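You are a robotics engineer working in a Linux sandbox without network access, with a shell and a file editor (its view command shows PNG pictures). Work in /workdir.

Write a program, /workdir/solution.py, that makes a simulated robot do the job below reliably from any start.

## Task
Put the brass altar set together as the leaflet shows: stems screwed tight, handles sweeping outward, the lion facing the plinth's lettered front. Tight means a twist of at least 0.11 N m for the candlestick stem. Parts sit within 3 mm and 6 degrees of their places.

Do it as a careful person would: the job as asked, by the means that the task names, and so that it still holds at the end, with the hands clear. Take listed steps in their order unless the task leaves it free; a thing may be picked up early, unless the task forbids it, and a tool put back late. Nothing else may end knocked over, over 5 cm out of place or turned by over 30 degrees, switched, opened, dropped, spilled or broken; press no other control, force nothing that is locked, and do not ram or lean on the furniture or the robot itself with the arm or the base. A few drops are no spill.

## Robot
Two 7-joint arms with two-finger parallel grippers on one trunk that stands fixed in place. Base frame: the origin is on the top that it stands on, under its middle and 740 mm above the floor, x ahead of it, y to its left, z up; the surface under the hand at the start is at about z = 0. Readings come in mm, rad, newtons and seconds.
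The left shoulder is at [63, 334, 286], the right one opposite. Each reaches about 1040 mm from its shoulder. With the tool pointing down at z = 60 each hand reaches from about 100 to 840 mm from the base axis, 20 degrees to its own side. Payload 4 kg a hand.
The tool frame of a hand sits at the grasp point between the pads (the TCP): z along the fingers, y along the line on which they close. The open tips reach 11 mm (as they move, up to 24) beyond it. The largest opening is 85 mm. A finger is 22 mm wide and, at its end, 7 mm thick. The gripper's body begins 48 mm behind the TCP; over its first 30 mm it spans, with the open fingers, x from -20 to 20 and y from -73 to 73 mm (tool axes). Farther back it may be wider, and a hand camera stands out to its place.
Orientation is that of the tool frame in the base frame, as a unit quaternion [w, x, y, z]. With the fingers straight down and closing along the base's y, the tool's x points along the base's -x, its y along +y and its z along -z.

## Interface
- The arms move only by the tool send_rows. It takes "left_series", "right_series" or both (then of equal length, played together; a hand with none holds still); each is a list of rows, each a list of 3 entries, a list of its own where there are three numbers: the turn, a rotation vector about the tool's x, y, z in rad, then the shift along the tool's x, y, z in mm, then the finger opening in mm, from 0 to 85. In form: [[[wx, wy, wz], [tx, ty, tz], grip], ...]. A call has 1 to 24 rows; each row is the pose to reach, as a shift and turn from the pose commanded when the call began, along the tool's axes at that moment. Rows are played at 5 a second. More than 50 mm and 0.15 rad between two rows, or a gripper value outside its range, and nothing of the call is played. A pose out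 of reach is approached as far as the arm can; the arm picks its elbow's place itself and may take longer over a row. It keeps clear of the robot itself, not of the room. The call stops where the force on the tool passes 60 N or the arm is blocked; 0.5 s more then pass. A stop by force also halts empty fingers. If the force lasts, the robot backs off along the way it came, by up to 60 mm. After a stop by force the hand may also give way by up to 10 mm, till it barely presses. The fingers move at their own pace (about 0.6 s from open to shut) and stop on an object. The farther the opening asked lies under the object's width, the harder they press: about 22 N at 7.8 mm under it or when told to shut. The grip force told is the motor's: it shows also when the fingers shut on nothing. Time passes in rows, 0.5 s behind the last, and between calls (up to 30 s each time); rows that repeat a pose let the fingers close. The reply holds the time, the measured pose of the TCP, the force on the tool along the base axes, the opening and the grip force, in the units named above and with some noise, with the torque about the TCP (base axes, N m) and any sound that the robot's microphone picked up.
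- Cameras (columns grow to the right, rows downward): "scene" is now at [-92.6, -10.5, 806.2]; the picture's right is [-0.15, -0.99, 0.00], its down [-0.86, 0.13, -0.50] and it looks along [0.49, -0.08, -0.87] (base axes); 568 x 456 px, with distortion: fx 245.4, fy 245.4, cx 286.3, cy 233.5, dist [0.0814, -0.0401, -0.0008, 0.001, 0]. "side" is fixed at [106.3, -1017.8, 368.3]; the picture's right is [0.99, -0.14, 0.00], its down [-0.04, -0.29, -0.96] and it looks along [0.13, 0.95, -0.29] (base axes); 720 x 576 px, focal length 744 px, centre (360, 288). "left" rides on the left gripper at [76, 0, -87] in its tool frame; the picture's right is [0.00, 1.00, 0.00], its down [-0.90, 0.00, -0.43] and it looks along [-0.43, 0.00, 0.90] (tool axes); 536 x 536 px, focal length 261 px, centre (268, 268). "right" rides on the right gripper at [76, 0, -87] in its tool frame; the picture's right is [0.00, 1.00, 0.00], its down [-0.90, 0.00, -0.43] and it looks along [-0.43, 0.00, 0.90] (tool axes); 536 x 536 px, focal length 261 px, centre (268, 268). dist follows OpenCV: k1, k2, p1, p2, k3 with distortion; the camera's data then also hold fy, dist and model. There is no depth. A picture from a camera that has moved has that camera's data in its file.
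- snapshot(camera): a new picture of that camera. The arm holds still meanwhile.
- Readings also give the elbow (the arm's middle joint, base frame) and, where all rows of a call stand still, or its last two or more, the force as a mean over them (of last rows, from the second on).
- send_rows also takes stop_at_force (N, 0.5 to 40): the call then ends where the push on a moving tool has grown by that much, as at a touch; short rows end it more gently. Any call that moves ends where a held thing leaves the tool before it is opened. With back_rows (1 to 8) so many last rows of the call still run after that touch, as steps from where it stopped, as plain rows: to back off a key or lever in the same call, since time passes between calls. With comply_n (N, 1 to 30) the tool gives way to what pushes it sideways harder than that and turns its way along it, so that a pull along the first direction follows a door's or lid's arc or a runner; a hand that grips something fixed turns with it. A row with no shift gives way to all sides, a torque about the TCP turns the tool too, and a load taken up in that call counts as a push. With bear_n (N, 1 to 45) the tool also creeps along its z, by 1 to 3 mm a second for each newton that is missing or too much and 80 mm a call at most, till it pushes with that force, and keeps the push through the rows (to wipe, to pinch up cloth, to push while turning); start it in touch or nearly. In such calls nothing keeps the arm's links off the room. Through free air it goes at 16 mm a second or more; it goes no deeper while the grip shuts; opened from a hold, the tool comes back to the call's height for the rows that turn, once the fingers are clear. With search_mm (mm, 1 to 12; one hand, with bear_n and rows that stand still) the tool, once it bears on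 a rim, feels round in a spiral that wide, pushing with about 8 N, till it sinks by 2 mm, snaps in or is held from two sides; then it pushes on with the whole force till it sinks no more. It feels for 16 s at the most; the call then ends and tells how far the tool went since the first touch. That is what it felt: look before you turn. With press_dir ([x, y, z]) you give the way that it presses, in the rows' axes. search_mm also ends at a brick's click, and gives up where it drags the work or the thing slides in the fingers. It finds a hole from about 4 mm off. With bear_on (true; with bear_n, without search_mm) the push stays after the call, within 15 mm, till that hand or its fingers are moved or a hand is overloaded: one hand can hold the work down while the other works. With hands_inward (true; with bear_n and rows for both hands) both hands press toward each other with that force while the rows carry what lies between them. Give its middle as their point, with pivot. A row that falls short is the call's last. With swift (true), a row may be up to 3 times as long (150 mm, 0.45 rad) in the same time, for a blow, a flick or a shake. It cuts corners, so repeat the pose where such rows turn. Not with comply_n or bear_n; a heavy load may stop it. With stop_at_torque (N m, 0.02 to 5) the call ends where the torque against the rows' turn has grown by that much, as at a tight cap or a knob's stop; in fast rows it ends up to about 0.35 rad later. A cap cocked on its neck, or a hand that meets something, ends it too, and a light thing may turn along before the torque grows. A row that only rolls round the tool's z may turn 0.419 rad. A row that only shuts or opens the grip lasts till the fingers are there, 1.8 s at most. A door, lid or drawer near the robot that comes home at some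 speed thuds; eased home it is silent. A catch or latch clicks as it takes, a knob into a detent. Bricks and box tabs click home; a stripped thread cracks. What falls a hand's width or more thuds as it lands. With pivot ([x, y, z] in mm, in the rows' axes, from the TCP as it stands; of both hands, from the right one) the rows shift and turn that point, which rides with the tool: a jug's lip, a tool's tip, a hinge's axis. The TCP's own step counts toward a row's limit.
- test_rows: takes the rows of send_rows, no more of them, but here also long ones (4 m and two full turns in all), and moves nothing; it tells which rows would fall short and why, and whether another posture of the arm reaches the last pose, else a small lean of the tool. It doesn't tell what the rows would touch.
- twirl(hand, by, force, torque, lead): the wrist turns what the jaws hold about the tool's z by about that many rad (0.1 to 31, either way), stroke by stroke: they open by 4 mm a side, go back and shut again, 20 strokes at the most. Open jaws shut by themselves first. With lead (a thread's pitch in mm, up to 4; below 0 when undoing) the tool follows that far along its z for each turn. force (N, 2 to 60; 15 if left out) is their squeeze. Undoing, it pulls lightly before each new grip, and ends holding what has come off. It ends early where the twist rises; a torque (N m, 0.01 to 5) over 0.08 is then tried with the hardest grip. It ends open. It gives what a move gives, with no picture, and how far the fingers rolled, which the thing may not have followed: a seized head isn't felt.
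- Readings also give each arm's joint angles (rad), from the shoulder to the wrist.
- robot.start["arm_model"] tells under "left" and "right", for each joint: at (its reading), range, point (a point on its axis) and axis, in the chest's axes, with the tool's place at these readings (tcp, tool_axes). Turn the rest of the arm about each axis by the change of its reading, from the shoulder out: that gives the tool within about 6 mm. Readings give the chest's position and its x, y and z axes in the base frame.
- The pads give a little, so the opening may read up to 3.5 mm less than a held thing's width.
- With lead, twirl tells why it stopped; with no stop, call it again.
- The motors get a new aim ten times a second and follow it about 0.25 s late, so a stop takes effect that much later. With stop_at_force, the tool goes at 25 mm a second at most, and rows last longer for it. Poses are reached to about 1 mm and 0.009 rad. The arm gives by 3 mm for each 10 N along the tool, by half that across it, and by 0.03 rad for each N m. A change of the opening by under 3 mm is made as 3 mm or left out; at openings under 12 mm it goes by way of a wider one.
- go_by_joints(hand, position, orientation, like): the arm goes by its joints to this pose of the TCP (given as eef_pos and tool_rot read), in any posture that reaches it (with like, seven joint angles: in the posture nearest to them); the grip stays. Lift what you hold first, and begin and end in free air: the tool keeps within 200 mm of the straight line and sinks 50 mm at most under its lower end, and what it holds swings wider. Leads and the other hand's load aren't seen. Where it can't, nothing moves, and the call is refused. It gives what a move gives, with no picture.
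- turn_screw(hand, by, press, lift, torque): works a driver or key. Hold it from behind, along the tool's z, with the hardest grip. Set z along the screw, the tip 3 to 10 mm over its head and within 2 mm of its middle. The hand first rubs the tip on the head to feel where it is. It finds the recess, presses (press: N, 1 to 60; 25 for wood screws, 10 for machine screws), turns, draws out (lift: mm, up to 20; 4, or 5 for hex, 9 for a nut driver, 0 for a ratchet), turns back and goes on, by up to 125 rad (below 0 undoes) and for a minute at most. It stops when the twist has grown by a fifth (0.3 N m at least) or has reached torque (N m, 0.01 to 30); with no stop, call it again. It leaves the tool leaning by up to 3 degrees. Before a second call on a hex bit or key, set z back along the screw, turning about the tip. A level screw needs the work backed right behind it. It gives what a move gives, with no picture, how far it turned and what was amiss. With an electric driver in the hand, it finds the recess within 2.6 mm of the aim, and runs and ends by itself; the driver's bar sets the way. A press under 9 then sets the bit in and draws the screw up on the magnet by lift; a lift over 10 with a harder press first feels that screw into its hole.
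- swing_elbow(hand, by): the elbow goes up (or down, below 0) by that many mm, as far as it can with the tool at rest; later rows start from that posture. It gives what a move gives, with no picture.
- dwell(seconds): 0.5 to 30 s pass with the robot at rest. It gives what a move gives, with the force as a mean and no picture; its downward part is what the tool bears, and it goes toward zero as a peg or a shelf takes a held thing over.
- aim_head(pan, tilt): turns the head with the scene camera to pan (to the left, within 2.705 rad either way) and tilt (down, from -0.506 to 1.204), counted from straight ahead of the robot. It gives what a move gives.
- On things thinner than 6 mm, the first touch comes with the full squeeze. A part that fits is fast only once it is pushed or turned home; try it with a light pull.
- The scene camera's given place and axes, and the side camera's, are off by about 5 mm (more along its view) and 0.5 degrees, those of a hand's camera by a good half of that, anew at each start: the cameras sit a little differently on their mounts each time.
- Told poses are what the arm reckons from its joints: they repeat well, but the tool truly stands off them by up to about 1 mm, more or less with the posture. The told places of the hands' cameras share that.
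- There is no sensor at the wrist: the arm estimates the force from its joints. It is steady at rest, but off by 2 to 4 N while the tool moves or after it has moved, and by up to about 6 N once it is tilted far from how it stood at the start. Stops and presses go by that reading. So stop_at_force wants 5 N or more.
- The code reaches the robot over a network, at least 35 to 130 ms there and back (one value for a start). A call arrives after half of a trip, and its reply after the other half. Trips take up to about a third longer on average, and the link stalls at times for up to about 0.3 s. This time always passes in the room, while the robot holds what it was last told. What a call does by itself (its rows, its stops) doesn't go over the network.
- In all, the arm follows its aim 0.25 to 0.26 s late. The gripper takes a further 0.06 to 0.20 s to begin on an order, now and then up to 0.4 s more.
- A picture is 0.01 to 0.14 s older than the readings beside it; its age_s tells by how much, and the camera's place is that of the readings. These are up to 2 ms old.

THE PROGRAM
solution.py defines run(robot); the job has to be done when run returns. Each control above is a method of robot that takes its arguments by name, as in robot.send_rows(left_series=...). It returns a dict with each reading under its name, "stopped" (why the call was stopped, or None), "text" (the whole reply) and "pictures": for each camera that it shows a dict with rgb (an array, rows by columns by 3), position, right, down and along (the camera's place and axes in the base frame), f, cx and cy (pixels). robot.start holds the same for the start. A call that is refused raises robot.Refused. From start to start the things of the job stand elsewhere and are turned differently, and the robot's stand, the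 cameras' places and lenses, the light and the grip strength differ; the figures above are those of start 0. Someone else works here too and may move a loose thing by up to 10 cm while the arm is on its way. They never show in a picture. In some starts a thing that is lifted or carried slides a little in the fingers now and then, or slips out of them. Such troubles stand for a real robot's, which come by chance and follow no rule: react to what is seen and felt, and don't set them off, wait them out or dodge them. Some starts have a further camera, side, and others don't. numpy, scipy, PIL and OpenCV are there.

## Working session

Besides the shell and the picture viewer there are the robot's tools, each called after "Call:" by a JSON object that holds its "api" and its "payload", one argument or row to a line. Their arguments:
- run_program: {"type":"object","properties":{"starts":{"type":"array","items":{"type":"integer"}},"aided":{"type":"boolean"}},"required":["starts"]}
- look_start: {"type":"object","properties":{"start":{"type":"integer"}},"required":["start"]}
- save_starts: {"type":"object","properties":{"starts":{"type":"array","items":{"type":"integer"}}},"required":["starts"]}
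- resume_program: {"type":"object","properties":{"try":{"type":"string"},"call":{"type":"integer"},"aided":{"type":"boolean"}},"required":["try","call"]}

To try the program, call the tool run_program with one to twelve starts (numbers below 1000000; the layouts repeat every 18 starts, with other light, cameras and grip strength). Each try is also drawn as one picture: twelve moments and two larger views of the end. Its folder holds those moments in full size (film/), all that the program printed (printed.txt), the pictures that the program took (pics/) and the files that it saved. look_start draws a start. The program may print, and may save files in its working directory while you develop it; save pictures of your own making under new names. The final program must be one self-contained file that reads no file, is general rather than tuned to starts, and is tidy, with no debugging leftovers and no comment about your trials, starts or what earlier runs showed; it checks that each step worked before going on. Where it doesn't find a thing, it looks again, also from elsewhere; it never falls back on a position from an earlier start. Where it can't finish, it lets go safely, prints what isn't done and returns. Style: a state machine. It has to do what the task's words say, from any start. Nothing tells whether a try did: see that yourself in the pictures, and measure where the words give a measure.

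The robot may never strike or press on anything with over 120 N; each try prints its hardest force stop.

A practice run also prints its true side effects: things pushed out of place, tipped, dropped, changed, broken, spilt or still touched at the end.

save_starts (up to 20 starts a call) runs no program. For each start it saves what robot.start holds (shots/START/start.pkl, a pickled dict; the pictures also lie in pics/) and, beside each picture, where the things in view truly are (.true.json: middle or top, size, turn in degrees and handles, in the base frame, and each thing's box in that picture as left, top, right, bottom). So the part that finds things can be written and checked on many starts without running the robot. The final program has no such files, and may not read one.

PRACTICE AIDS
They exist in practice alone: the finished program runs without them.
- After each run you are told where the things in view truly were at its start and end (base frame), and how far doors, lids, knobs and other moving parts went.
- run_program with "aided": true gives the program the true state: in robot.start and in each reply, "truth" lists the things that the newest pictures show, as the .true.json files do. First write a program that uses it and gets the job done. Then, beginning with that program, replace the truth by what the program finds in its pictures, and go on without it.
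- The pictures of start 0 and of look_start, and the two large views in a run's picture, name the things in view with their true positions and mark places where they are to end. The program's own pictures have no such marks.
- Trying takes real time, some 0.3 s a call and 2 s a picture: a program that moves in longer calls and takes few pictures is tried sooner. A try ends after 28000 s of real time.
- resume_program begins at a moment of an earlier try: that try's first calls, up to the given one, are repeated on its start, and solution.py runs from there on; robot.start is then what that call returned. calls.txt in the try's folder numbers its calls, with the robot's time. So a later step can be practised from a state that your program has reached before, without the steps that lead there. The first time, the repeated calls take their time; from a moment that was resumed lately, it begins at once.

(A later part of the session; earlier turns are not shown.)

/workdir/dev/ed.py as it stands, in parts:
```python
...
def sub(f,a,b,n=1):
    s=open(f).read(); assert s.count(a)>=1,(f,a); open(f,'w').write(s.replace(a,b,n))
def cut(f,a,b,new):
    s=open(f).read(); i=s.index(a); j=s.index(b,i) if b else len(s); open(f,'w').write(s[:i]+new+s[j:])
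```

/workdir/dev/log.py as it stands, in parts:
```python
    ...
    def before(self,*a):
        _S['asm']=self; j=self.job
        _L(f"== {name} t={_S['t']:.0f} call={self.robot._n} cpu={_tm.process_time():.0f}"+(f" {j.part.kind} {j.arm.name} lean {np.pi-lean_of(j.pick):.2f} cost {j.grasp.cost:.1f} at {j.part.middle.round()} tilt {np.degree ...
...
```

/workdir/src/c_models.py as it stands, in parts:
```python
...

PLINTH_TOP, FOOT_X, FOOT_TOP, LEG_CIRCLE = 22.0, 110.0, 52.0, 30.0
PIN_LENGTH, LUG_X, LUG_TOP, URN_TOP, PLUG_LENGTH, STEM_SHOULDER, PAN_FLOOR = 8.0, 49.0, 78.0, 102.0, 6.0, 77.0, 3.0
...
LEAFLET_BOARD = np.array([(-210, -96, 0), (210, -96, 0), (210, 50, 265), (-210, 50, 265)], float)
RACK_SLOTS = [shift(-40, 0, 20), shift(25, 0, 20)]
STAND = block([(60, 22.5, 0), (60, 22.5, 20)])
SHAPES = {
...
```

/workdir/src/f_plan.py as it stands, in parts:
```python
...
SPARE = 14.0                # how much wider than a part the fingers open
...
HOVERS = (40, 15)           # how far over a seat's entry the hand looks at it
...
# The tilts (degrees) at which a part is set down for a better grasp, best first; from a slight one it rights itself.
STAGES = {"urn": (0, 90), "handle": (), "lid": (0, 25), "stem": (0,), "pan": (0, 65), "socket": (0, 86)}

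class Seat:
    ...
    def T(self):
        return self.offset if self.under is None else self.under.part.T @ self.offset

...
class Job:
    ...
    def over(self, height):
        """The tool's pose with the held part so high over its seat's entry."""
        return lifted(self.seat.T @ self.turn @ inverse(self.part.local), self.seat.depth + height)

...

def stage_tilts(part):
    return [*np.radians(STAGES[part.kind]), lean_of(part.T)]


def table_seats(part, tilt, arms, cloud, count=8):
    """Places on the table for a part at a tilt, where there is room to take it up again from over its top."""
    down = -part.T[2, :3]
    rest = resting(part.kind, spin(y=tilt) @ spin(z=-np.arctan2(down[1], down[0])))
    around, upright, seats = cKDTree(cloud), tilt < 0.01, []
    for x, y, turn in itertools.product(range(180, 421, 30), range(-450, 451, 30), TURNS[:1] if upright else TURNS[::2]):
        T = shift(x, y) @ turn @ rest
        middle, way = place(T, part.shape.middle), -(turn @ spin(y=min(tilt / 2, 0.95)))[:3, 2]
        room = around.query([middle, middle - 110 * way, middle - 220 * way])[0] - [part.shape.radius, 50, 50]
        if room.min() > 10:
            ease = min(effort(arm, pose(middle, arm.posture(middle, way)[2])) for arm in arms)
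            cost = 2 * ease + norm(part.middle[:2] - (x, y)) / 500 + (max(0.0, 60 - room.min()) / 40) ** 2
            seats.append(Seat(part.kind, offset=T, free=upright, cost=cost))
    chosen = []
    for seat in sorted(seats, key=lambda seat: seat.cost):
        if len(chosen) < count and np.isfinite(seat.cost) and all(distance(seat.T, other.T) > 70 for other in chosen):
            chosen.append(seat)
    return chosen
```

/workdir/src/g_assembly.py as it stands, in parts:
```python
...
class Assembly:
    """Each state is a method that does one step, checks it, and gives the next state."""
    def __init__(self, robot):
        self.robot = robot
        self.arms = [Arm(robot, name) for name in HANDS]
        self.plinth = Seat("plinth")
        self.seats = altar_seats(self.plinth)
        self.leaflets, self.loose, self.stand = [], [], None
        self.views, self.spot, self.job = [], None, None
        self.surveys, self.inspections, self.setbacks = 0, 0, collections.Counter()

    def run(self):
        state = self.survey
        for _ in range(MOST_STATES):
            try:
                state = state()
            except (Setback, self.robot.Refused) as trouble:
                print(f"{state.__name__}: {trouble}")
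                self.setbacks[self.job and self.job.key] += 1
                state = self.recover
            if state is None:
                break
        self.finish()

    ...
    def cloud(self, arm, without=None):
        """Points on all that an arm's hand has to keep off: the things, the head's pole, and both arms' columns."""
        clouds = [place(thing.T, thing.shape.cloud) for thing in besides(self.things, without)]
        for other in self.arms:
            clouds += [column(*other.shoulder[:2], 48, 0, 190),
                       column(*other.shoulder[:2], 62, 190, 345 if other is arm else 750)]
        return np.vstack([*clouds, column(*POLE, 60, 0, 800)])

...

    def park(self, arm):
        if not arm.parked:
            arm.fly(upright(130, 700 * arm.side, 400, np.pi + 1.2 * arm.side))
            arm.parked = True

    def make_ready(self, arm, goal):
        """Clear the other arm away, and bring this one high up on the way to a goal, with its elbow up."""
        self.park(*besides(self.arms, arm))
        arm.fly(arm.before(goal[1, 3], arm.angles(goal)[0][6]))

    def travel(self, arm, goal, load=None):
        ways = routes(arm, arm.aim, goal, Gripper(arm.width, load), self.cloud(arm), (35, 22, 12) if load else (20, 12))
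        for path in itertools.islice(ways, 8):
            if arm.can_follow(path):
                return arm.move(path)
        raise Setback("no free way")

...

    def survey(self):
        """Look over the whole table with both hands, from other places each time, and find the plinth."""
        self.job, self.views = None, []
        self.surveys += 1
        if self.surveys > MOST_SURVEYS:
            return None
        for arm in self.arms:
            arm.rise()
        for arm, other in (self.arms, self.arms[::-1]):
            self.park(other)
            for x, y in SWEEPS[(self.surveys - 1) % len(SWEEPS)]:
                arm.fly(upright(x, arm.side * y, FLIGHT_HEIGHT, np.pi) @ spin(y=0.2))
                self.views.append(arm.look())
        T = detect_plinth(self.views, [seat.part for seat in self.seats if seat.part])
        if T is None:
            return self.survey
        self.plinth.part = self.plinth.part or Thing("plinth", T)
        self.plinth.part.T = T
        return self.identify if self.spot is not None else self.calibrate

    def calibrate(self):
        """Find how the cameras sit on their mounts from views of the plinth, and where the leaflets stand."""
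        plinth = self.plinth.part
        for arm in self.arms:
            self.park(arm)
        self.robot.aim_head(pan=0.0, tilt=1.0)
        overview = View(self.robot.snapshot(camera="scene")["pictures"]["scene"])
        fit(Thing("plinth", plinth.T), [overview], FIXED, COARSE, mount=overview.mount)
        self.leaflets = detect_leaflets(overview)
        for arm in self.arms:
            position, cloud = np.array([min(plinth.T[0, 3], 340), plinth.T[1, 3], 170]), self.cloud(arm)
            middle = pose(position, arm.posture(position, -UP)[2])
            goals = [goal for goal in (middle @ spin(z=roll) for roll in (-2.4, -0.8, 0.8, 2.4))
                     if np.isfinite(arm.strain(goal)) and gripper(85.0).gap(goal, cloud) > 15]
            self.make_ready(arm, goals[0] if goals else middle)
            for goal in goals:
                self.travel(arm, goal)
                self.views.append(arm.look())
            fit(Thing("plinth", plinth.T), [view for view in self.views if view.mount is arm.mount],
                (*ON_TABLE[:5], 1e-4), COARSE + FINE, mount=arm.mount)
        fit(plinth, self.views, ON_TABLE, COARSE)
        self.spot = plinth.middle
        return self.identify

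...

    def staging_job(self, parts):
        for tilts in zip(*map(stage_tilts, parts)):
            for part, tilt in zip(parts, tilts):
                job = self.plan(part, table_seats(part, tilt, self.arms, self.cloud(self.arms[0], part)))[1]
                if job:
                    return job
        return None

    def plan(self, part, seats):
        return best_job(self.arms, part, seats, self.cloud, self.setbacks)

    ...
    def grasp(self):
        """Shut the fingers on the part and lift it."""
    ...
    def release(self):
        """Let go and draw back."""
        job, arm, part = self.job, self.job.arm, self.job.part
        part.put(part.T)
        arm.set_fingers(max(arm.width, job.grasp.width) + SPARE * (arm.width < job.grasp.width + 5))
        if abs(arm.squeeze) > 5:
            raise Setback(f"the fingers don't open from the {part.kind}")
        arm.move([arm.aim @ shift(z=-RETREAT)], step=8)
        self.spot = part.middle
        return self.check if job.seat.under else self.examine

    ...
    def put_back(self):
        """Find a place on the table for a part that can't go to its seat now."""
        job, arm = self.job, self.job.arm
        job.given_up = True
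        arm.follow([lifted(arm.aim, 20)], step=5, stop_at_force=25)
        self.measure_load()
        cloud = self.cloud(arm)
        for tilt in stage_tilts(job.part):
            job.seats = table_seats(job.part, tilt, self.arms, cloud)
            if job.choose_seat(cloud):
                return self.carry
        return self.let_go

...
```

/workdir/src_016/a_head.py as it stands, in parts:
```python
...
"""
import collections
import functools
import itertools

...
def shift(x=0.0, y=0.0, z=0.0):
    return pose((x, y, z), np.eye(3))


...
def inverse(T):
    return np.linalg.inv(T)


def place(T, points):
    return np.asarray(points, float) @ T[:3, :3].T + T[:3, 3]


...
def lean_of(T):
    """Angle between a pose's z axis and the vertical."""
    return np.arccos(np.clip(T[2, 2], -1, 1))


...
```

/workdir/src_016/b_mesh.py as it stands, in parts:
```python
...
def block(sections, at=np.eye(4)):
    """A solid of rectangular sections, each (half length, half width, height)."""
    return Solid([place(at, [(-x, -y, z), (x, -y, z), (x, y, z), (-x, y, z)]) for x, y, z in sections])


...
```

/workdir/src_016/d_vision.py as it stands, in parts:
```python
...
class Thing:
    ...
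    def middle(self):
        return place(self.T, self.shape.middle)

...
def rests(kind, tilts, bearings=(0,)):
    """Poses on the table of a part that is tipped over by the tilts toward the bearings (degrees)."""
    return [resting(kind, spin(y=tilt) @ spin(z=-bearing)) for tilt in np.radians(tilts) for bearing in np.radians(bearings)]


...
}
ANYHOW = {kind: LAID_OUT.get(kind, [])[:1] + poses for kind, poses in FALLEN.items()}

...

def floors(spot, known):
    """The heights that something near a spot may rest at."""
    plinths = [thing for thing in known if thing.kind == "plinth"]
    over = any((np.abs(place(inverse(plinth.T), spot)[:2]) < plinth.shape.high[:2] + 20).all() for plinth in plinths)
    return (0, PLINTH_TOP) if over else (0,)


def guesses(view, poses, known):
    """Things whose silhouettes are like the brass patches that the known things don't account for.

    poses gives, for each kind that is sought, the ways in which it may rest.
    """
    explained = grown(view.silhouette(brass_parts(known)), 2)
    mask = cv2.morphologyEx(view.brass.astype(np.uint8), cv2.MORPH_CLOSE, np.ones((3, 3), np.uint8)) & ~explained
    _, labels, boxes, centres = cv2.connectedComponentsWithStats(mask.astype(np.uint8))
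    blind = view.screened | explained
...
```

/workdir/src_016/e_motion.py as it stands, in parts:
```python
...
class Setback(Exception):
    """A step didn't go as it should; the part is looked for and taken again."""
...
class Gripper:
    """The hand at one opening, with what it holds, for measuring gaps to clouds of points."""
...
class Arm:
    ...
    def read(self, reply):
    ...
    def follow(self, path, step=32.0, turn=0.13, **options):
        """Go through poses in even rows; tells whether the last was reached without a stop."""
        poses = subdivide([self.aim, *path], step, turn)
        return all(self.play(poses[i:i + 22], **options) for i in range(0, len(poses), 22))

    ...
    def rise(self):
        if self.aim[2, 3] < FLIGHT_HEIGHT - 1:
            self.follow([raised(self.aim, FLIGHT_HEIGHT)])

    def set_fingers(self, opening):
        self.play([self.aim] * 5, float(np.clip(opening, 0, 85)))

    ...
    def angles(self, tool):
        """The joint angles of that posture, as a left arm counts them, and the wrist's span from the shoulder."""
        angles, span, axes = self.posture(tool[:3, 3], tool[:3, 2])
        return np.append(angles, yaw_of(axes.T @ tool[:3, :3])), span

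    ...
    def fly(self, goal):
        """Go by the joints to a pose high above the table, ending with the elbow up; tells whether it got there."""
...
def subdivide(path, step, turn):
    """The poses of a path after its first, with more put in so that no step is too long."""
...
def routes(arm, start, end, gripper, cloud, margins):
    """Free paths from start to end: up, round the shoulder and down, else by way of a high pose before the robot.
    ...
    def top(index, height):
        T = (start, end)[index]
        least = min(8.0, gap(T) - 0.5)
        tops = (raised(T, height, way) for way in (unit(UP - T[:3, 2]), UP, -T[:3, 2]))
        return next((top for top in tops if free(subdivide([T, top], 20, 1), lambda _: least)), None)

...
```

```bash
cd /workdir; python3 - <<'E'
exec(open('/tmp/ed.py').read())
f='src/f_plan.py'
sub(f,'"handle": (), ','"handle": (72,), ')
cut(f,'def stage_tilts','    for x, y, turn in','''def stages(part):
    """The poses in which a part may be set down on the table, best first; if it lies tipped over, also as it is."""
    x, y, _ = -part.T[2, :3]
    tilt, bearing = np.degrees([lean_of(part.T), np.arctan2(y, x)])
    return rests(part.kind, (*STAGES[part.kind], tilt), (bearing,)) if tilt > 20 else rests(part.kind, STAGES[part.kind])


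def table_seats(part, rest, arms, cloud, count=8):
    """Places on the table for a part in such a pose, where there is room to take it up again from over its top."""
    tilt = lean_of(rest)
    around, upright, seats = cKDTree(cloud), tilt < 0.01, []
''')
f='src/g_assembly.py'
cut(f,'    def staging_job','    def plan(','''    def staging_job(self, parts):
        """The job that puts one of the parts on the table in the best pose that the hand can give it."""
        ranked = [(rank, part, rest) for part in parts for rank, rest in enumerate(stages(part))]
        for _, part, rest in sorted(ranked, key=lambda entry: entry[0]):
            job = self.plan(part, table_seats(part, rest, self.arms, self.cloud(self.arms[0], part)))[1]
            if job:
                return job
        return None

''')
sub(f,'''        for tilt in stage_tilts(job.part):
            job.seats = table_seats(job.part, tilt, self.arms, cloud)''','''        for rest in stages(job.part):
            job.seats = table_seats(job.part, rest, self.arms, cloud)''')
sub(f,'''    def park(self, arm):
        if not arm.parked:
            arm.fly(''','''    def fly(self, arm, goal):
        """Go high over everything to a goal; a hand that is down among the things first finds its way out."""
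        if arm.aim[2, 3] < 240:
            with contextlib.suppress(Setback):
                self.travel(arm, arm.before(arm.aim[1, 3], arm.angles(arm.aim)[0][6]))
        arm.fly(goal)

    def park(self, arm):
        if not arm.parked:
            self.fly(arm, ''')
sub(f,'arm.fly(arm.before(goal[1, 3], arm.angles(goal)[0][6]))','self.fly(arm, arm.before(goal[1, 3], arm.angles(goal)[0][6]))')
sub(f,'''        for arm in self.arms:
            arm.rise()
        for arm, other in (self.arms, self.arms[::-1]):
            self.park(other)
''','''        for arm, other in (self.arms, self.arms[::-1]):
            self.park(other)
''')
sub(f,'''                arm.fly(upright(x, arm.side * y''','''                self.fly(arm, upright(x, arm.side * y''')
sub(f,'''        state = self.survey
        for _ in''','''        state = self.begin
        for _ in''')
sub(f,'''    def survey(self):''','''    def begin(self):
        for arm in self.arms:
            arm.rise()
        return self.survey

    def survey(self):''')
sub(f,'return self.identify if self.spot is not None else self.calibrate','return self.identify if self.calibrated else self.calibrate')
sub(f,'self.spot = plinth.middle\n        return self.identify','self.calibrated = True\n        return self.identify')
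sub(f,'self.views, self.spot, self.job = [], None, None','self.views, self.spot, self.job, self.calibrated = [], None, None, False')
sub(f,'arm.set_fingers(max(arm.width, job.grasp.width) + SPARE * (arm.width < job.grasp.width + 5))','arm.set_fingers(max(arm.width + 6, job.grasp.width + SPARE))')
sub('src/a_head.py','import collections\n','import collections\nimport contextlib\n')
f='src/d_vision.py'
cut(f,'def floors(','def guesses(','''def floors(spot, known):
    """The heights that something near a spot may rest at."""
    return [0, *(FLOORS[thing.kind] for thing in known if thing.kind in FLOORS
                 and (np.abs(place(inverse(thing.T), spot)[:2]) < thing.shape.high[:2] + 20).all())]


''')
sub(f,'ANYHOW = {kind','FLOORS = {"plinth": PLINTH_TOP, "stand": STAND_TOP}\nANYHOW = {kind')
f='src/c_models.py'
sub(f,'RACK_SLOTS = [shift(-40, 0, 20), shift(25, 0, 20)]\nSTAND = block([(60, 22.5, 0), (60, 22.5, 20)])','RACK_SLOTS = [shift(-40, 0, STAND_TOP), shift(25, 0, STAND_TOP)]\nSTAND = block([(60, 22.5, 0), (60, 22.5, STAND_TOP)])')
sub(f,'PLINTH_TOP, FOOT_X, FOOT_TOP, LEG_CIRCLE = 22.0, 110.0, 52.0, 30.0','PLINTH_TOP, FOOT_X, FOOT_TOP, LEG_CIRCLE, STAND_TOP = 22.0, 110.0, 52.0, 30.0, 20.0')
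E
sed -n '/^def stages/,$p' src/f_plan.py
cat > dev/drop.py <<'E'

# dev only: let each kind of part fall once, somewhere on its way
_CALLS,_SECS=2200,6000
_dropped=set(); _carry=Assembly.carry
def carry(self):
    job=self.job; arm=job.arm; kind=job.part.kind
    rng=np.random.default_rng(int(abs(self.plinth.part.T[1,3])*10)+len(_dropped))
    if kind in _dropped or kind not in _DROP or job.seat.under is None: return _carry(self)
    _dropped.add(kind); job.seat.tried=True
    path=next(routes(arm,arm.aim,job.over(HOVERS[0]),Gripper(arm.width,job.part),self.cloud(arm),(35,22,12)))
    poses=subdivide([arm.aim,*path],32,0.13); k=max(1,int(len(poses)*rng.uniform(0.1,0.95)))
    arm.follow(poses[:k]); arm.set_fingers(arm.width+12)
    raise Setback(f'FORCED DROP {kind} at {job.part.middle.round()} bottom {job.part.bottom:.0f}')
Assembly.carry=carry
_DROP=('urn','handle','lid','stem','pan','socket')
E
bash dev/build.sh dev/log.py dev/drop.py; timeout 200 python3 -m dev.t_plan 8
```

```text
def stages(part):
    """The poses in which a part may be set down on the table, best first; if it lies tipped over, also as it is."""
    x, y, _ = -part.T[2, :3]
    tilt, bearing = np.degrees([lean_of(part.T), np.arctan2(y, x)])
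    return rests(part.kind, (*STAGES[part.kind], tilt), (bearing,)) if tilt > 20 else rests(part.kind, STAGES[part.kind])


def table_seats(part, rest, arms, cloud, count=8):
    """Places on the table for a part in such a pose, where there is room to take it up again from over its top."""
    tilt = lean_of(rest)
    around, upright, seats = cKDTree(cloud), tilt < 0.01, []
    for x, y, turn in itertools.product(range(180, 421, 30), range(-450, 451, 30), TURNS[:1] if upright else TURNS[::2]):
        T = shift(x, y) @ turn @ rest
        middle, way = place(T, part.shape.middle), -(turn @ spin(y=min(tilt / 2, 0.95)))[:3, 2]
        room = around.query([middle, middle - 110 * way, middle - 220 * way])[0] - [part.shape.radius, 50, 50]
        if room.min() > 10:
            ease = min(effort(arm, pose(middle, arm.posture(middle, way)[2])) for arm in arms)
            cost = 2 * ease + norm(part.middle[:2] - (x, y)) / 500 + (max(0.0, 60 - room.min()) / 40) ** 2
            seats.append(Seat(part.kind, offset=T, free=upright, cost=cost))
    chosen = []
    for seat in sorted(seats, key=lambda seat: seat.cost):
        if len(chosen) < count and np.isfinite(seat.cost) and all(distance(seat.T, other.T) > 70 for other in chosen):
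            chosen.append(seat)
    return chosen
1873 solution.py
{'urn': 1060, 'handle': 190, 'lid': 1274, 'stem': 154, 'pan': 252, 'socket': 175} 2.7579987049102783
8 47s urn l l0.0 c0.2/0.2; han r l0.0 c0.2/0.1 d0.3; han r l0.3 c0.2/0.2 d0.8; lid l l0.3 c0.5/0.3; ste>T0 r l0.5 c1.5/2.2 d1.2; ste l l0.0 c0.1/1.0 8s; ste>T91 r l0.0 c0.4/0.2; ste>T0 l l0.8 c1.4/1.2 d0.3; ste r l0.0 c0.1/0.9; pan r l0.0 c0.2/0.1 9s; pan r l0.0 c0.2/0.2; soc r l0.0 c0.3/0.5 d0.3 19s; soc l l0.3 c0.2/0.5 d0.8
```

Call:
{"api": "run_program", "payload": {
  "starts": [6,3,16,0,12,8],
  "aided": true
}}

```text
start 6: the program ran to its end; ended at 606 s after 256 calls; force stops 0; side effects: none; picture: runs/017_start6/film.png
truly, at the start (base frame, mm): altar plinth middle [319.0, -10.0, 31.0], turned 6.0 degrees; brass urn middle [320.0, -200.0, 51.0], turned -81.0 degrees; urn handle middle [164.0, -335.0, 45.0], turned -85.0 degrees; urn handle middle [169.0, -400.0, 45.0], turned -85.0 degrees; lion lid middle [266.0, -509.0, 32.0], turned -46.0 degrees; drip pan middle [314.0, 152.0, 7.0], turned -13.0 degrees; candle socket middle [288.0, 352.0, 16.0], turned 71.0 degrees; drip pan middle [178.0, 159.0, 7.0], turned -36.0 degrees; candle socket middle [438.0, 127.0, 16.0], turned -75.0 degrees; candlestick stem middle [351.0, 270.0, 14.0], turned -115.0 degrees; candlestick stem middle [319.0, -367.0, 14.0], turned -128.0 degrees; gift box leaflet middle [551.0, -380.0, 133.0], turned 90.0 degrees; red gift box lid flap middle [530.0, 0.0, 2.0], turned to -0.0 degrees (shut 90.0, open 0.0); red gift box lid middle [597.0, 0.0, 2.0], turned to -0.0 degrees (shut 90.0, open 0.0); red gift box right lid wing middle [595.0, 94.0, 2.0], turned to 0.0 degrees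 (shut 90.0, open 0.0); red gift box back wall middle [669.0, 0.0, 2.0], turned to -0.0 degrees (shut 90.0, open 0.0)
truly, at the end (base frame, mm): altar plinth middle [319.0, -10.0, 31.0], turned 6.0 degrees; brass urn middle [188.0, -278.0, 38.0], turned -66.0 degrees; urn handle middle [164.0, -344.0, 45.0], turned -87.0 degrees; urn handle middle [169.0, -410.0, 45.0], turned -86.0 degrees; lion lid middle [266.0, -509.0, 32.0], turned -46.0 degrees; drip pan middle [314.0, 152.0, 7.0], turned -13.0 degrees; candle socket middle [288.0, 352.0, 16.0], turned 71.0 degrees; drip pan middle [178.0, 159.0, 7.0], turned -36.0 degrees; candle socket middle [438.0, 127.0, 16.0], turned -75.0 degrees; candlestick stem middle [351.0, 270.0, 14.0], turned -115.0 degrees; candlestick stem middle [319.0, -367.0, 14.0], turned -128.0 degrees
truly, parts that move: red gift box lid flap turns from 90 (shut) to 0 (open) degrees: -0 at the start, -0 to -0 on the way, -0 at the end; red gift box lid turns from 90 (shut) to 0 (open) degrees: -0 at the start, -0 to -0 on the way, -0 at the end; red gift box right lid wing turns from 90 (shut) to 0 (open) degrees: 0 at the start, 0 to 0 on the way, 0 at the end; red gift box back wall turns from 90 (shut) to 0 (open) degrees: -0 at the start, -0 to -0 on the way, -0 at the end; red gift box left lid wing turns from 90 (shut) to 0 (open) degrees: 0 at the start, 0 to 0 on the way, 0 at the end; red gift box left back ear turns from 90 (shut) to 0 (open) degrees: 0 at the start, 0 to 0 on the way, 0 at the end; red gift box right back ear turns from 90 (shut) to 0 (open) degrees: 0 at the start, 0 to 0 on the way, 0 at the end
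[142] approach: the urn is not where it was
[205] (urn slid 2)
[286] carry: FORCED DROP urn at [328. -42. 148.] bottom 97
[307] choose: no way to take the urn
[358] choose: no way to take the urn
[396] choose: no way to take the urn
[440] choose: no way to take the urn
[475] choose: no way to take the urn
[519] choose: no way to take the urn
[553] choose: no way to take the urn
[597] choose: no way to take the urn
[606] not in place: urn, handle, handle, lid, stem, stem, pan, pan, socket, socket
[606] real time 587 cpu 55 calls 256

start 3: the program ran to its end; ended at 487 s after 194 calls; force stops 0; side effects: none; picture: runs/017_start3/film.png
truly, at the start (base frame, mm): altar plinth middle [310.0, -50.0, 31.0], turned -90.0 degrees; brass urn middle [325.0, -300.0, 51.0], turned -70.0 degrees; urn handle middle [199.0, -373.0, 45.0], turned -84.0 degrees; urn handle middle [206.0, -438.0, 45.0], turned -84.0 degrees; lion lid middle [188.0, -173.0, 32.0], turned -25.0 degrees; drip pan middle [342.0, 191.0, 7.0], turned -105.0 degrees; candle socket middle [194.0, -99.0, 16.0], turned -128.0 degrees; drip pan middle [192.0, 161.0, 7.0], turned 99.0 degrees; candle socket middle [231.0, 375.0, 16.0], turned 111.0 degrees; candlestick stem middle [108.0, 202.0, 14.0], turned 123.0 degrees; candlestick stem middle [316.0, -410.0, 45.0], turned -79.0 degrees; gift box leaflet middle [501.0, -430.0, 133.0], turned 90.0 degrees; red gift box lid flap middle [480.0, -50.0, 2.0], turned to -0.0 degrees (shut 90.0, open 0.0); red gift box lid middle [547.0, -50.0, 2.0], turned to -0.0 degrees (shut 90.0, open 0.0); red gift box right lid wing middle [545.0, 44.0, 2.0], turned to 0.0 degrees (shut 90.0, open 0.0); xylophone leaflet middle [509.0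, -870.0, 133.0], turned -90.0 degrees
truly, at the end (base frame, mm): altar plinth middle [310.0, -50.0, 31.0], turned -90.0 degrees; brass urn middle [623.0, -106.0, 54.0], turned -62.0 degrees; urn handle middle [199.0, -373.0, 45.0], turned -84.0 degrees; urn handle middle [206.0, -438.0, 45.0], turned -84.0 degrees; lion lid middle [188.0, -173.0, 32.0], turned -25.0 degrees; drip pan middle [342.0, 191.0, 7.0], turned -105.0 degrees; candle socket middle [194.0, -99.0, 16.0], turned -128.0 degrees; drip pan middle [192.0, 161.0, 7.0], turned 99.0 degrees; candle socket middle [231.0, 375.0, 16.0], turned 111.0 degrees; candlestick stem middle [108.0, 202.0, 14.0], turned 123.0 degrees; candlestick stem middle [316.0, -410.0, 45.0], turned -79.0 degrees; teal banded bamboo tube middle [285.0, -829.0, 9.0], turned -90.0 degrees
truly, parts that move: red gift box lid flap turns from 90 (shut) to 0 (open) degrees: -0 at the start, -0 to 0.3 on the way, 0.3 at the end; red gift box lid turns from 90 (shut) to 0 (open) degrees: -0 at the start, -0 to -0 on the way, 0 at the end; red gift box right lid wing turns from 90 (shut) to 0 (open) degrees: 0 at the start, 0 to 0.1 on the way, 0.1 at the end; red gift box left lid wing turns from 90 (shut) to 0 (open) degrees: 0 at the start, 0 to 0 on the way, 0 at the end; red gift box back wall turns from 90 (shut) to 0 (open) degrees: -0 at the start, -0 to -0 on the way, -0 at the end; red gift box left back ear turns from 90 (shut) to 0 (open) degrees: 0 at the start, 0 to 0 on the way, -0 at the end; red gift box right back ear turns from 90 (shut) to 0 (open) degrees: 0 at the start, 0 to 0 on the way, 0 at the end
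[158] carry: FORCED DROP urn at [ 343. -166.  147.] bottom 96
[182] no urn found; looking again
[229] no urn found; looking again
[268] choose: no way to take the urn
[317] choose: no way to take the urn
[352] choose: no way to take the urn
[397] choose: no way to take the urn
[432] choose: no way to take the urn
[477] choose: no way to take the urn
[486] not in place: urn, handle, handle, lid, stem, stem, pan, pan, socket, socket
[486] real time 472 cpu 45 calls 194

start 16: the program ran to its end; ended at 3372 s after 2047 calls; force stops 0; side effects: none; picture: runs/017_start16/film.png
truly, at the start (base frame, mm): altar plinth middle [292.0, 59.0, 31.0], turned -89.0 degrees; brass urn middle [108.0, -140.0, 51.0], turned 108.0 degrees; urn handle middle [330.0, -182.0, 45.0], turned -107.0 degrees; urn handle middle [311.0, -244.0, 45.0], turned -107.0 degrees; lion lid middle [222.0, -413.0, 32.0], turned -94.0 degrees; drip pan middle [410.0, 87.0, 7.0], turned -10.0 degrees; candle socket middle [37.0, 221.0, 16.0], turned -119.0 degrees; drip pan middle [296.0, 422.0, 7.0], turned 110.0 degrees; candle socket middle [304.0, 343.0, 16.0], turned 130.0 degrees; candlestick stem middle [164.0, 262.0, 14.0], turned -100.0 degrees; candlestick stem middle [292.0, -346.0, 45.0], turned -113.0 degrees; gift box leaflet middle [501.0, -330.0, 133.0], turned 90.0 degrees; red gift box right lid wing middle [545.0, 144.0, 2.0], turned to 0.0 degrees (shut 90.0, open 0.0); red gift box lid flap middle [480.0, 50.0, 2.0], turned to -0.0 degrees (shut 90.0, open 0.0); red gift box lid middle [547.0, 50.0, 2.0], turned to -0.0 degrees (shut 90.0, open 0.0); altar set leaflet middle [498.0, 404.0, 133.0], turned -94.0 degrees
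truly, at the end (base frame, mm): altar plinth middle [292.0, 59.0, 31.0], turned -89.0 degrees; brass urn middle [292.0, 59.0, 65.0], turned -90.0 degrees; urn handle middle [212.0, -181.0, 6.0], turned 28.0 degrees; urn handle middle [292.0, 3.0, 117.0], turned -90.0 degrees; lion lid middle [222.0, -413.0, 32.0], turned -94.0 degrees; drip pan middle [410.0, 87.0, 7.0], turned -10.0 degrees; candle socket middle [37.0, 221.0, 16.0], turned -119.0 degrees; drip pan middle [296.0, 422.0, 7.0], turned 110.0 degrees; candle socket middle [304.0, 343.0, 16.0], turned 130.0 degrees; candlestick stem middle [164.0, 262.0, 14.0], turned -100.0 degrees; candlestick stem middle [292.0, -346.0, 45.0], turned -113.0 degrees; teal banded bamboo tube middle [285.0, -729.0, 9.0], turned -90.0 degrees; orange banded bamboo tube middle [285.0, -777.0, 9.0], turned -90.0 degrees; pink banded bamboo tube middle [270.0, -825.0, 9.0], turned -90.0 degrees
truly, parts that move: red gift box right lid wing turns from 90 (shut) to 0 (open) degrees: 0 at the start, 0 to 0 on the way, 0 at the end; red gift box lid flap turns from 90 (shut) to 0 (open) degrees: -0 at the start, -0 to -0 on the way, -0 at the end; red gift box lid turns from 90 (shut) to 0 (open) degrees: -0 at the start, -0 to -0 on the way, -0 at the end; red gift box right back ear turns from 90 (shut) to 0 (open) degrees: 0 at the start, 0 to 0 on the way, 0 at the end; red gift box left lid wing turns from 90 (shut) to 0 (open) degrees: 0 at the start, 0 to 0 on the way, 0 at the end; red gift box back wall turns from 90 (shut) to 0 (open) degrees: -0 at the start, -0 to -0 on the way, -0 at the end; red gift box left back ear turns from 90 (shut) to 0 (open) degrees: 0 at the start, 0 to 0 on the way, 0 at the end
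[157] carry: FORCED DROP urn at [288.  57. 147.] bottom 96
[178] the urn is in its seat, but not home
[256] (handle slid 20)
[260] carry: FORCED DROP handle at [ 314. -181.   59.] bottom 23
[282] the handle is in its seat, but not home
[3371] not in place: handle, lid, stem, stem, pan, pan, socket, socket
[3371] real time 2877 cpu 142 calls 2047

start 0: the program ran to its end; ended at 621 s after 288 calls; force stops 0; side effects: none; picture: runs/017_start0/film.png
truly, at the start (base frame, mm): altar plinth middle [359.0, -72.0, 31.0], turned -99.0 degrees; brass urn middle [384.0, -323.0, 51.0], turned 82.0 degrees; urn handle middle [201.0, -356.0, 45.0], turned -85.0 degrees; urn handle middle [207.0, -421.0, 45.0], turned -85.0 degrees; lion lid middle [251.0, -515.0, 32.0], turned -164.0 degrees; drip pan middle [114.0, 21.0, 7.0], turned -19.0 degrees; candle socket middle [213.0, 2.0, 16.0], turned -122.0 degrees; drip pan middle [281.0, 387.0, 7.0], turned -90.0 degrees; candle socket middle [218.0, 107.0, 16.0], turned -123.0 degrees; candlestick stem middle [333.0, 225.0, 14.0], turned -103.0 degrees; candlestick stem middle [275.0, -390.0, 45.0], turned -127.0 degrees; gift box leaflet middle [551.0, -430.0, 133.0], turned 90.0 degrees; red gift box lid flap middle [530.0, -50.0, 2.0], turned to -0.0 degrees (shut 90.0, open 0.0); red gift box lid middle [597.0, -50.0, 2.0], turned to -0.0 degrees (shut 90.0, open 0.0); red gift box right lid wing middle [595.0, 44.0, 2.0], turned to 0.0 degrees (shut 90.0, open 0.0); red gift box left lid wing middle [595.0, -145.0, 2.0], turned to 0.0 degrees (shut 90.0, open 0.0)
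truly, at the end (base frame, mm): altar plinth middle [359.0, -72.0, 31.0], turned -99.0 degrees; brass urn middle [359.0, -72.0, 65.0], turned -99.0 degrees; urn handle middle [350.0, -127.0, 117.0], turned -99.0 degrees; urn handle middle [269.0, -313.0, 6.0], turned 109.0 degrees; lion lid middle [251.0, -515.0, 32.0], turned -164.0 degrees; drip pan middle [114.0, 21.0, 7.0], turned -19.0 degrees; candle socket middle [213.0, 2.0, 16.0], turned -122.0 degrees; drip pan middle [281.0, 387.0, 7.0], turned -90.0 degrees; candle socket middle [218.0, 107.0, 16.0], turned -123.0 degrees; candlestick stem middle [333.0, 225.0, 14.0], turned -103.0 degrees; candlestick stem middle [276.0, -391.0, 45.0], turned -126.0 degrees
truly, parts that move: red gift box lid flap turns from 90 (shut) to 0 (open) degrees: -0 at the start, -0 to -0 on the way, -0 at the end; red gift box lid turns from 90 (shut) to 0 (open) degrees: -0 at the start, -0 to -0 on the way, -0 at the end; red gift box right lid wing turns from 90 (shut) to 0 (open) degrees: 0 at the start, 0 to 0 on the way, 0 at the end; red gift box left lid wing turns from 90 (shut) to 0 (open) degrees: 0 at the start, 0 to 0 on the way, 0 at the end; red gift box back wall turns from 90 (shut) to 0 (open) degrees: -0 at the start, -0 to -0 on the way, -0 at the end; red gift box left back ear turns from 90 (shut) to 0 (open) degrees: 0 at the start, 0 to 0 on the way, 0 at the end
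[148] carry: FORCED DROP urn at [ 368. -308.  147.] bottom 96
[260] carry: FORCED DROP handle at [ 289. -299.  183.] bottom 148
[334] choose: no way to take the handle
[376] choose: no way to take the handle
[411] choose: no way to take the handle
[455] choose: no way to take the handle
[489] choose: no way to take the handle
[533] choose: no way to take the handle
[568] choose: no way to take the handle
[612] choose: no way to take the handle
[621] not in place: handle, lid, stem, stem, pan, pan, socket, socket
[621] real time 624 cpu 45 calls 288

start 12: the program ran to its end; ended at 3980 s after 2066 calls; force stops 0; side effects: br urn was dropped, not set down; br pan1 was dropped, not set down; br handle1 was dropped, not set down; br lid was dropped, not set down; picture: runs/017_start12/film.png
truly, at the start (base frame, mm): altar plinth middle [354.0, -198.0, 31.0], turned -90.0 degrees; brass urn middle [373.0, -464.0, 51.0], turned -72.0 degrees; urn handle middle [212.0, -535.0, 45.0], turned -71.0 degrees; urn handle middle [233.0, -596.0, 45.0], turned -71.0 degrees; lion lid middle [262.0, -400.0, 32.0], turned 172.0 degrees; drip pan middle [206.0, -241.0, 7.0], turned 92.0 degrees; candle socket middle [108.0, 44.0, 16.0], turned 80.0 degrees; drip pan middle [459.0, -113.0, 7.0], turned -18.0 degrees; candle socket middle [239.0, -65.0, 16.0], turned 8.0 degrees; candlestick stem middle [371.0, 57.0, 14.0], turned 36.0 degrees; candlestick stem middle [300.0, -596.0, 45.0], turned -93.0 degrees; red gift box lid flap middle [530.0, -200.0, 2.0], turned to -0.0 degrees (shut 90.0, open 0.0); altar set leaflet middle [568.0, 177.0, 133.0], turned -92.0 degrees; handle stand middle [223.0, -566.0, 10.0], turned -71.0 degrees; red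 gift box right lid wing middle [595.0, -106.0, 2.0], turned to 0.0 degrees (shut 90.0, open 0.0); red gift box lid middle [597.0, -200.0, 2.0], turned to -0.0 degrees (shut 90.0, open 0.0)
truly, at the end (base frame, mm): altar plinth middle [353.0, -199.0, 31.0], turned -90.0 degrees; brass urn middle [353.0, -199.0, 65.0], turned -90.0 degrees; urn handle middle [354.0, -255.0, 117.0], turned -90.0 degrees; urn handle middle [456.0, -465.0, 9.0], turned -28.0 degrees; lion lid middle [191.0, -524.0, 18.0], turned -6.0 degrees; drip pan middle [353.0, -88.0, 135.0], turned 107.0 degrees; candle socket middle [108.0, 44.0, 16.0], turned 80.0 degrees; drip pan middle [210.0, 30.0, 7.0], turned -18.0 degrees; candle socket middle [239.0, -65.0, 16.0], turned 8.0 degrees; candlestick stem middle [354.0, -309.0, 97.0], turned 96.0 degrees; candlestick stem middle [353.0, -89.0, 97.0], turned -167.0 degrees; handle stand middle [196.0, -597.0, 10.0], turned -45.0 degrees
truly, parts that move: red gift box lid flap turns from 90 (shut) to 0 (open) degrees: -0 at the start, -0 to -0 on the way, -0 at the end; red gift box right lid wing turns from 90 (shut) to 0 (open) degrees: 0 at the start, 0 to 0 on the way, 0 at the end; red gift box lid turns from 90 (shut) to 0 (open) degrees: -0 at the start, -0 to -0 on the way, -0 at the end; red gift box left lid wing turns from 90 (shut) to 0 (open) degrees: 0 at the start, 0 to 0 on the way, 0 at the end; red gift box back wall turns from 90 (shut) to 0 (open) degrees: -0 at the start, -0 to -0 on the way, -0 at the end; red gift box left back ear turns from 90 (shut) to 0 (open) degrees: 0 at the start, 0 to 0 on the way, 0 at the end; red gift box right back ear turns from 90 (shut) to 0 (open) degrees: 0 at the start, 0 to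 0 on the way, 0 at the end
[155] carry: FORCED DROP urn at [ 378. -446.  197.] bottom 146
[175] no urn found; looking again
[257] (urn slid 2)
[367] carry: FORCED DROP handle at [ 398. -353.  233.] bottom 197
[442] approach: the handle is not where it was
[463] no handle found; looking again
[536] carry: FORCED DROP lid at [ 265. -377.  230.] bottom 198
[603] carry: FORCED DROP stem at [ 308. -362.  137.] bottom 92
[1129] carry: FORCED DROP pan at [ 426. -211.  232.] bottom 226
[3980] not in place: pan, socket, socket
[3980] real time 3639 cpu 310 calls 2066

start 8: the program ran to its end; ended at 471 s after 195 calls; force stops 0; side effects: none; picture: runs/017_start8/film.png
truly, at the start (base frame, mm): altar plinth middle [379.0, -105.0, 31.0], turned 90.0 degrees; brass urn middle [153.0, -125.0, 51.0], turned -10.0 degrees; urn handle middle [230.0, -451.0, 45.0], turned -55.0 degrees; urn handle middle [267.0, -505.0, 45.0], turned -55.0 degrees; lion lid middle [485.0, -224.0, 32.0], turned -88.0 degrees; drip pan middle [268.0, -43.0, 7.0], turned 77.0 degrees; candle socket middle [310.0, 350.0, 16.0], turned 172.0 degrees; drip pan middle [245.0, 47.0, 7.0], turned 161.0 degrees; candle socket middle [336.0, 261.0, 16.0], turned -151.0 degrees; candlestick stem middle [277.0, 175.0, 14.0], turned -149.0 degrees; candlestick stem middle [366.0, -404.0, 14.0], turned 178.0 degrees; gift box leaflet middle [551.0, -480.0, 133.0], turned 90.0 degrees; red gift box right lid wing middle [595.0, -6.0, 2.0], turned to 0.0 degrees (shut 90.0, open 0.0); altar set leaflet middle [538.0, 279.0, 133.0], turned -89.0 degrees; red gift box lid flap middle [530.0, -100.0, 2.0], turned to -0.0 degrees (shut 90.0, open 0.0); red gift box left lid wing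 middle [595.0, -195.0, 2.0], turned to 0.0 degrees (shut 90.0, open 0.0)
truly, at the end (base frame, mm): 
truly, parts that move: red gift box right lid wing turns from 90 (shut) to 0 (open) degrees: 0 at the start, 0 to 0 on the way, 0 at the end; red gift box lid flap turns from 90 (shut) to 0 (open) degrees: -0 at the start, -0 to -0 on the way, -0 at the end; red gift box left lid wing turns from 90 (shut) to 0 (open) degrees: 0 at the start, 0 to 0 on the way, 0 at the end; red gift box lid turns from 90 (shut) to 0 (open) degrees: -0 at the start, -0 to -0 on the way, -0 at the end; red gift box right back ear turns from 90 (shut) to 0 (open) degrees: 0 at the start, 0 to 0 on the way, 0 at the end; red gift box back wall turns from 90 (shut) to 0 (open) degrees: -0 at the start, -0 to -0 on the way, -0 at the end
[163] carry: FORCED DROP urn at [ 200. -130.  147.] bottom 96
[185] choose: no way to take the urn
[231] choose: no way to take the urn
[264] choose: no way to take the urn
[307] choose: no way to take the urn
[341] choose: no way to take the urn
[384] choose: no way to take the urn
[418] choose: no way to take the urn
[462] choose: no way to take the urn
[471] not in place: urn, handle, handle, lid, stem, stem, pan, pan, socket, socket
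[471] real time 439 cpu 44 calls 195
```

```bash
cd /workdir
grep -n -B8 -A14 "left the tool" runs/015_start15/printed.txt | cut -c1-210 | head -50; for s in 6 3 8 0; do echo "--- $s"; grep -A9 "FORCED" runs/017_start$s/log.txt | grep "FORCED\|found" | sed -E "s/views.*found//; s/\('(pan|socket|stem|lid)[^)]*\),? ?//g" | cut -c1-200; done
```

```text
6-== choose t=108 call=46
7-== approach t=108 call=46 urn left lean 0.00 cost 0.0 at [138.  64.  51.] -> seat
8-   #15 locate urn 0.91 moved [0.63 0.15 0.21] [ 0.  -0.  -0.1] | true[ 0.2  0.1 -0.6] yaw 61.0 (61) tilt 0
9-   #16 locate urn 0.88 moved [0.18 0.15 0.58] [ 0.  -0.1 -0. ] | true[ 0.1 -0.  -1.1] yaw 61.0 (61) tilt 0
10-   #17 locate urn 0.87 moved [0.23 0.19 0.29] [ 0.1 -0.1 -0. ] | true[-0.  -0.2 -1.4] yaw 61.0 (61) tilt 0
11-== grasp t=151 call=58
12-   #18 load 0.80 w 50.0 moved [0.04 0.05 0.09] [-0. -0. -0.] wide 0.82 [ 0.2   0.03 -0.03] [-0.   0.1 -0. ] | true[-0.  -0.1 -1.3] yaw 61.0 (61) tilt 0
13-== carry t=154 call=61
14:   stop: stopped in row 11 (left hand): the held thing left the tool; the commanded pose is now the measured one False F [0.5 0.5 0.1] z 164.1
15:carry: the left hand was stopped: stopped in row 11 (left hand): the held thing left the tool; the commanded pose is now the measured one
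16-== recover t=157 call=63
17-== finish t=157 call=63
18-not in place: urn, handle, handle, lid, stem, stem, pan, pan, socket, socket
19-real time 145 cpu 19
--- 6
>>> carry: FORCED DROP urn at [328. -42. 148.] bottom 97
    [('urn', [201.0, -269.0, 43.0], 116)]
--- 3
>>> carry: FORCED DROP urn at [ 343. -166.  147.] bottom 96
    [('handle', [198.0, -373.0, 46.0], 0)]
>>> no urn found; looking again
--- 8
>>> carry: FORCED DROP urn at [ 200. -130.  147.] bottom 96
    [('handle', [230.0, -451.0, 45.0], 0), ('handle', [267.0, -505.0, 45.0], 0), ('urn', [228.0, -279.0, 51.0], 180)]
--- 0
>>> carry: FORCED DROP urn at [ 368. -308.  147.] bottom 96
    [('handle', [207.0, -421.0, 45.0], 0), ('handle', [202.0, -356.0, 45.0], 0), ('urn', [364.0, -306.0, 50.0], 0)]
>>> carry: FORCED DROP handle at [ 289. -299.  183.] bottom 148
    [('handle', [201.0, -356.0, 45.0], 0), ('handle', [269.0, -313.0, 6.0], 91)]
```

```bash
cd /workdir; echo 16; grep -n "== approach\|>>>" runs/017_start16/log.txt | cut -c1-130 | head -24; echo 12; grep -n "== approach\|>>>" runs/017_start12/log.txt | cut -c1-130 | head -44
```

```text
16
7:== approach t=105 call=47 cpu=21 urn right lean 0.26 cost 0.0 at [ 108. -140.   51.] tilt 0 -> seat
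13:>>> carry: FORCED DROP urn at [288.  57. 147.] bottom 96
20:>>> the urn is in its seat, but not home
23:== approach t=178 call=79 cpu=23 urn left lean 0.00 cost 0.0 at [287.  58.  73.] tilt 0 -> seat
44:== approach t=227 call=109 cpu=25 handle right lean 0.00 cost 0.3 at [ 330. -183.   45.] tilt 0 -> seat
50:>>> carry: FORCED DROP handle at [ 314. -181.   59.] bottom 23
56:>>> the handle is in its seat, but not home
59:== approach t=282 call=140 cpu=28 handle left lean 0.00 cost 0.3 at [ 311. -245.   45.] tilt 0 -> seat
80:== approach t=335 call=170 cpu=29 handle left lean 0.02 cost 2.3 at [ 254. -164.    6.] tilt 90 -> table
95:== approach t=394 call=203 cpu=32 handle left lean 0.03 cost 2.3 at [ 211. -181.    6.] tilt 91 -> table
110:== approach t=445 call=235 cpu=34 handle left lean 0.02 cost 2.3 at [ 211. -181.    6.] tilt 90 -> table
125:== approach t=497 call=267 cpu=36 handle left lean 0.02 cost 2.3 at [ 211. -182.    6.] tilt 91 -> table
140:== approach t=548 call=299 cpu=38 handle left lean 0.03 cost 2.3 at [ 203. -180.    6.] tilt 90 -> table
155:== approach t=600 call=331 cpu=39 handle left lean 0.03 cost 2.3 at [ 211. -182.    6.] tilt 90 -> table
170:== approach t=652 call=363 cpu=41 handle left lean 0.03 cost 2.3 at [ 211. -181.    6.] tilt 91 -> table
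185:== approach t=703 call=395 cpu=43 handle left lean 0.04 cost 2.3 at [ 212. -181.    6.] tilt 91 -> table
200:== approach t=754 call=427 cpu=45 handle left lean 0.03 cost 2.3 at [ 211. -181.    6.] tilt 91 -> table
215:== approach t=805 call=459 cpu=46 handle left lean 0.05 cost 2.3 at [ 211. -181.    6.] tilt 91 -> table
230:== approach t=856 call=491 cpu=48 handle left lean 0.01 cost 2.3 at [ 211. -179.    6.] tilt 90 -> table
245:== approach t=908 call=523 cpu=50 handle left lean 0.03 cost 2.3 at [ 211. -182.    6.] tilt 90 -> table
260:== approach t=958 call=555 cpu=52 handle left lean 0.02 cost 2.3 at [ 211. -181.    6.] tilt 90 -> table
275:== approach t=1010 call=587 cpu=53 handle left lean 0.02 cost 2.3 at [ 209. -182.    6.] tilt 90 -> table
290:== approach t=1061 call=619 cpu=55 handle left lean 0.02 cost 2.3 at [ 211. -181.    6.] tilt 90 -> table
305:== approach t=1112 call=651 cpu=56 handle left lean 0.03 cost 2.3 at [ 207. -182.    6.] tilt 90 -> table
12
7:== approach t=106 call=48 cpu=22 urn right lean 0.00 cost 0.0 at [ 373. -464.   51.] tilt 0 -> seat
14:>>> carry: FORCED DROP urn at [ 378. -446.  197.] bottom 146
21:>>> no urn found; looking again
27:== approach t=222 call=98 cpu=40 urn right lean 0.55 cost 0.0 at [ 138. -516.   39.] tilt 75 -> table
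43:== approach t=291 call=130 cpu=45 urn right lean 0.00 cost 0.0 at [ 391. -449.   51.] tilt 0 -> seat
64:== approach t=336 call=159 cpu=47 handle right lean 0.00 cost 0.3 at [ 223. -613.   46.] tilt 0 -> seat
71:>>> carry: FORCED DROP handle at [ 398. -353.  233.] bottom 197
79:== approach t=387 call=190 cpu=48 handle right lean 0.52 cost 0.8 at [ 181. -564.   44.] tilt 0 -> seat
100:== approach t=429 call=219 cpu=51 handle right lean 0.03 cost 2.3 at [ 114. -664.    6.] tilt 91 -> table
102:>>> approach: the handle is not where it was
109:>>> no handle found; looking again
116:== approach t=498 call=256 cpu=54 lid left lean 0.26 cost 0.0 at [ 261. -400.   32.] tilt 0 -> seat
123:>>> carry: FORCED DROP lid at [ 265. -377.  230.] bottom 198
133:== approach t=569 call=287 cpu=61 stem right lean 0.00 cost 0.0 at [ 300. -595.   45.] tilt 0 -> seat
139:>>> carry: FORCED DROP stem at [ 308. -362.  137.] bottom 92
147:== approach t=623 call=317 cpu=65 stem left lean 0.55 cost 0.3 at [371.  57.  12.] tilt 91 -> table
163:== approach t=687 call=351 cpu=74 stem right lean 0.00 cost 0.0 at [360.  63.  44.] tilt 0 -> seat
188:== approach t=862 call=384 cpu=78 stem right lean 0.80 cost 0.3 at [ 227. -458.   14.] tilt 90 -> table
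203:== approach t=921 call=418 cpu=84 stem left lean 0.00 cost 0.0 at [361. 149.  44.] tilt 0 -> seat
228:== approach t=1088 call=450 cpu=94 pan right lean 0.00 cost 0.3 at [ 460. -113.    5.] tilt 0 -> seat
235:>>> carry: FORCED DROP pan at [ 426. -211.  232.] bottom 226
243:== approach t=1150 call=480 cpu=99 pan left lean 0.00 cost 0.3 at [ 206. -241.    5.] tilt 0 -> seat
264:== approach t=1209 call=510 cpu=103 pan right lean 0.02 cost 1.3 at [ 448. -209.    6.] tilt 180 -> table
280:== approach t=1277 call=545 cpu=109 pan right lean 0.02 cost 1.3 at [ 390. -449.    7.] tilt 180 -> table
296:== approach t=1338 call=578 cpu=114 pan right lean 0.02 cost 1.3 at [ 390. -450.    7.] tilt 180 -> table
312:== approach t=1401 call=612 cpu=119 pan right lean 0.02 cost 1.3 at [ 391. -449.    7.] tilt 180 -> table
328:== approach t=1464 call=646 cpu=125 pan right lean 0.02 cost 1.3 at [ 390. -449.    7.] tilt 180 -> table
344:== approach t=1528 call=680 cpu=130 pan right lean 0.02 cost 1.3 at [ 391. -449.    7.] tilt 180 -> table
360:== approach t=1589 call=713 cpu=135 pan left lean 0.02 cost 1.3 at [210.  30.   7.] tilt 180 -> table
376:== approach t=1649 call=745 cpu=141 pan left lean 0.02 cost 1.3 at [210.  30.   6.] tilt 180 -> table
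392:== approach t=1700 call=777 cpu=146 pan right lean 0.02 cost 1.3 at [210.  30.   6.] tilt 180 -> table
408:== approach t=1764 call=811 cpu=151 pan right lean 0.02 cost 1.3 at [210.  31.   6.] tilt 180 -> table
424:== approach t=1819 call=842 cpu=157 pan left lean 0.02 cost 1.3 at [210.  30.   7.] tilt 180 -> table
440:== approach t=1884 call=875 cpu=162 pan right lean 0.02 cost 1.3 at [210.  30.   6.] tilt 180 -> table
456:== approach t=1939 call=907 cpu=167 pan left lean 0.02 cost 1.3 at [210.  30.   6.] tilt 180 -> table
472:== approach t=2000 call=939 cpu=172 pan left lean 0.02 cost 1.3 at [211.  30.   6.] tilt 180 -> table
488:== approach t=2052 call=972 cpu=177 pan right lean 0.02 cost 1.3 at [210.  30.   6.] tilt 180 -> table
504:== approach t=2112 call=1004 cpu=183 pan left lean 0.02 cost 1.3 at [210.  30.   7.] tilt 180 -> table
520:== approach t=2175 call=1037 cpu=188 pan left lean 0.02 cost 1.3 at [210.  29.   6.] tilt 180 -> table
536:== approach t=2227 call=1069 cpu=193 pan right lean 0.02 cost 1.3 at [210.  30.   6.] tilt 180 -> table
552:== approach t=2282 call=1101 cpu=198 pan left lean 0.02 cost 1.3 at [210.  30.   6.] tilt 180 -> table
568:== approach t=2344 call=1133 cpu=203 pan left lean 0.02 cost 1.3 at [210.  29.   6.] tilt 180 -> table
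584:== approach t=2393 call=1164 cpu=208 pan left lean 0.02 cost 1.3 at [210.  30.   6.] tilt 180 -> table
600:== approach t=2442 call=1195 cpu=214 pan right lean 0.02 cost 1.3 at [210.  30.   6.] tilt 180 -> table
```

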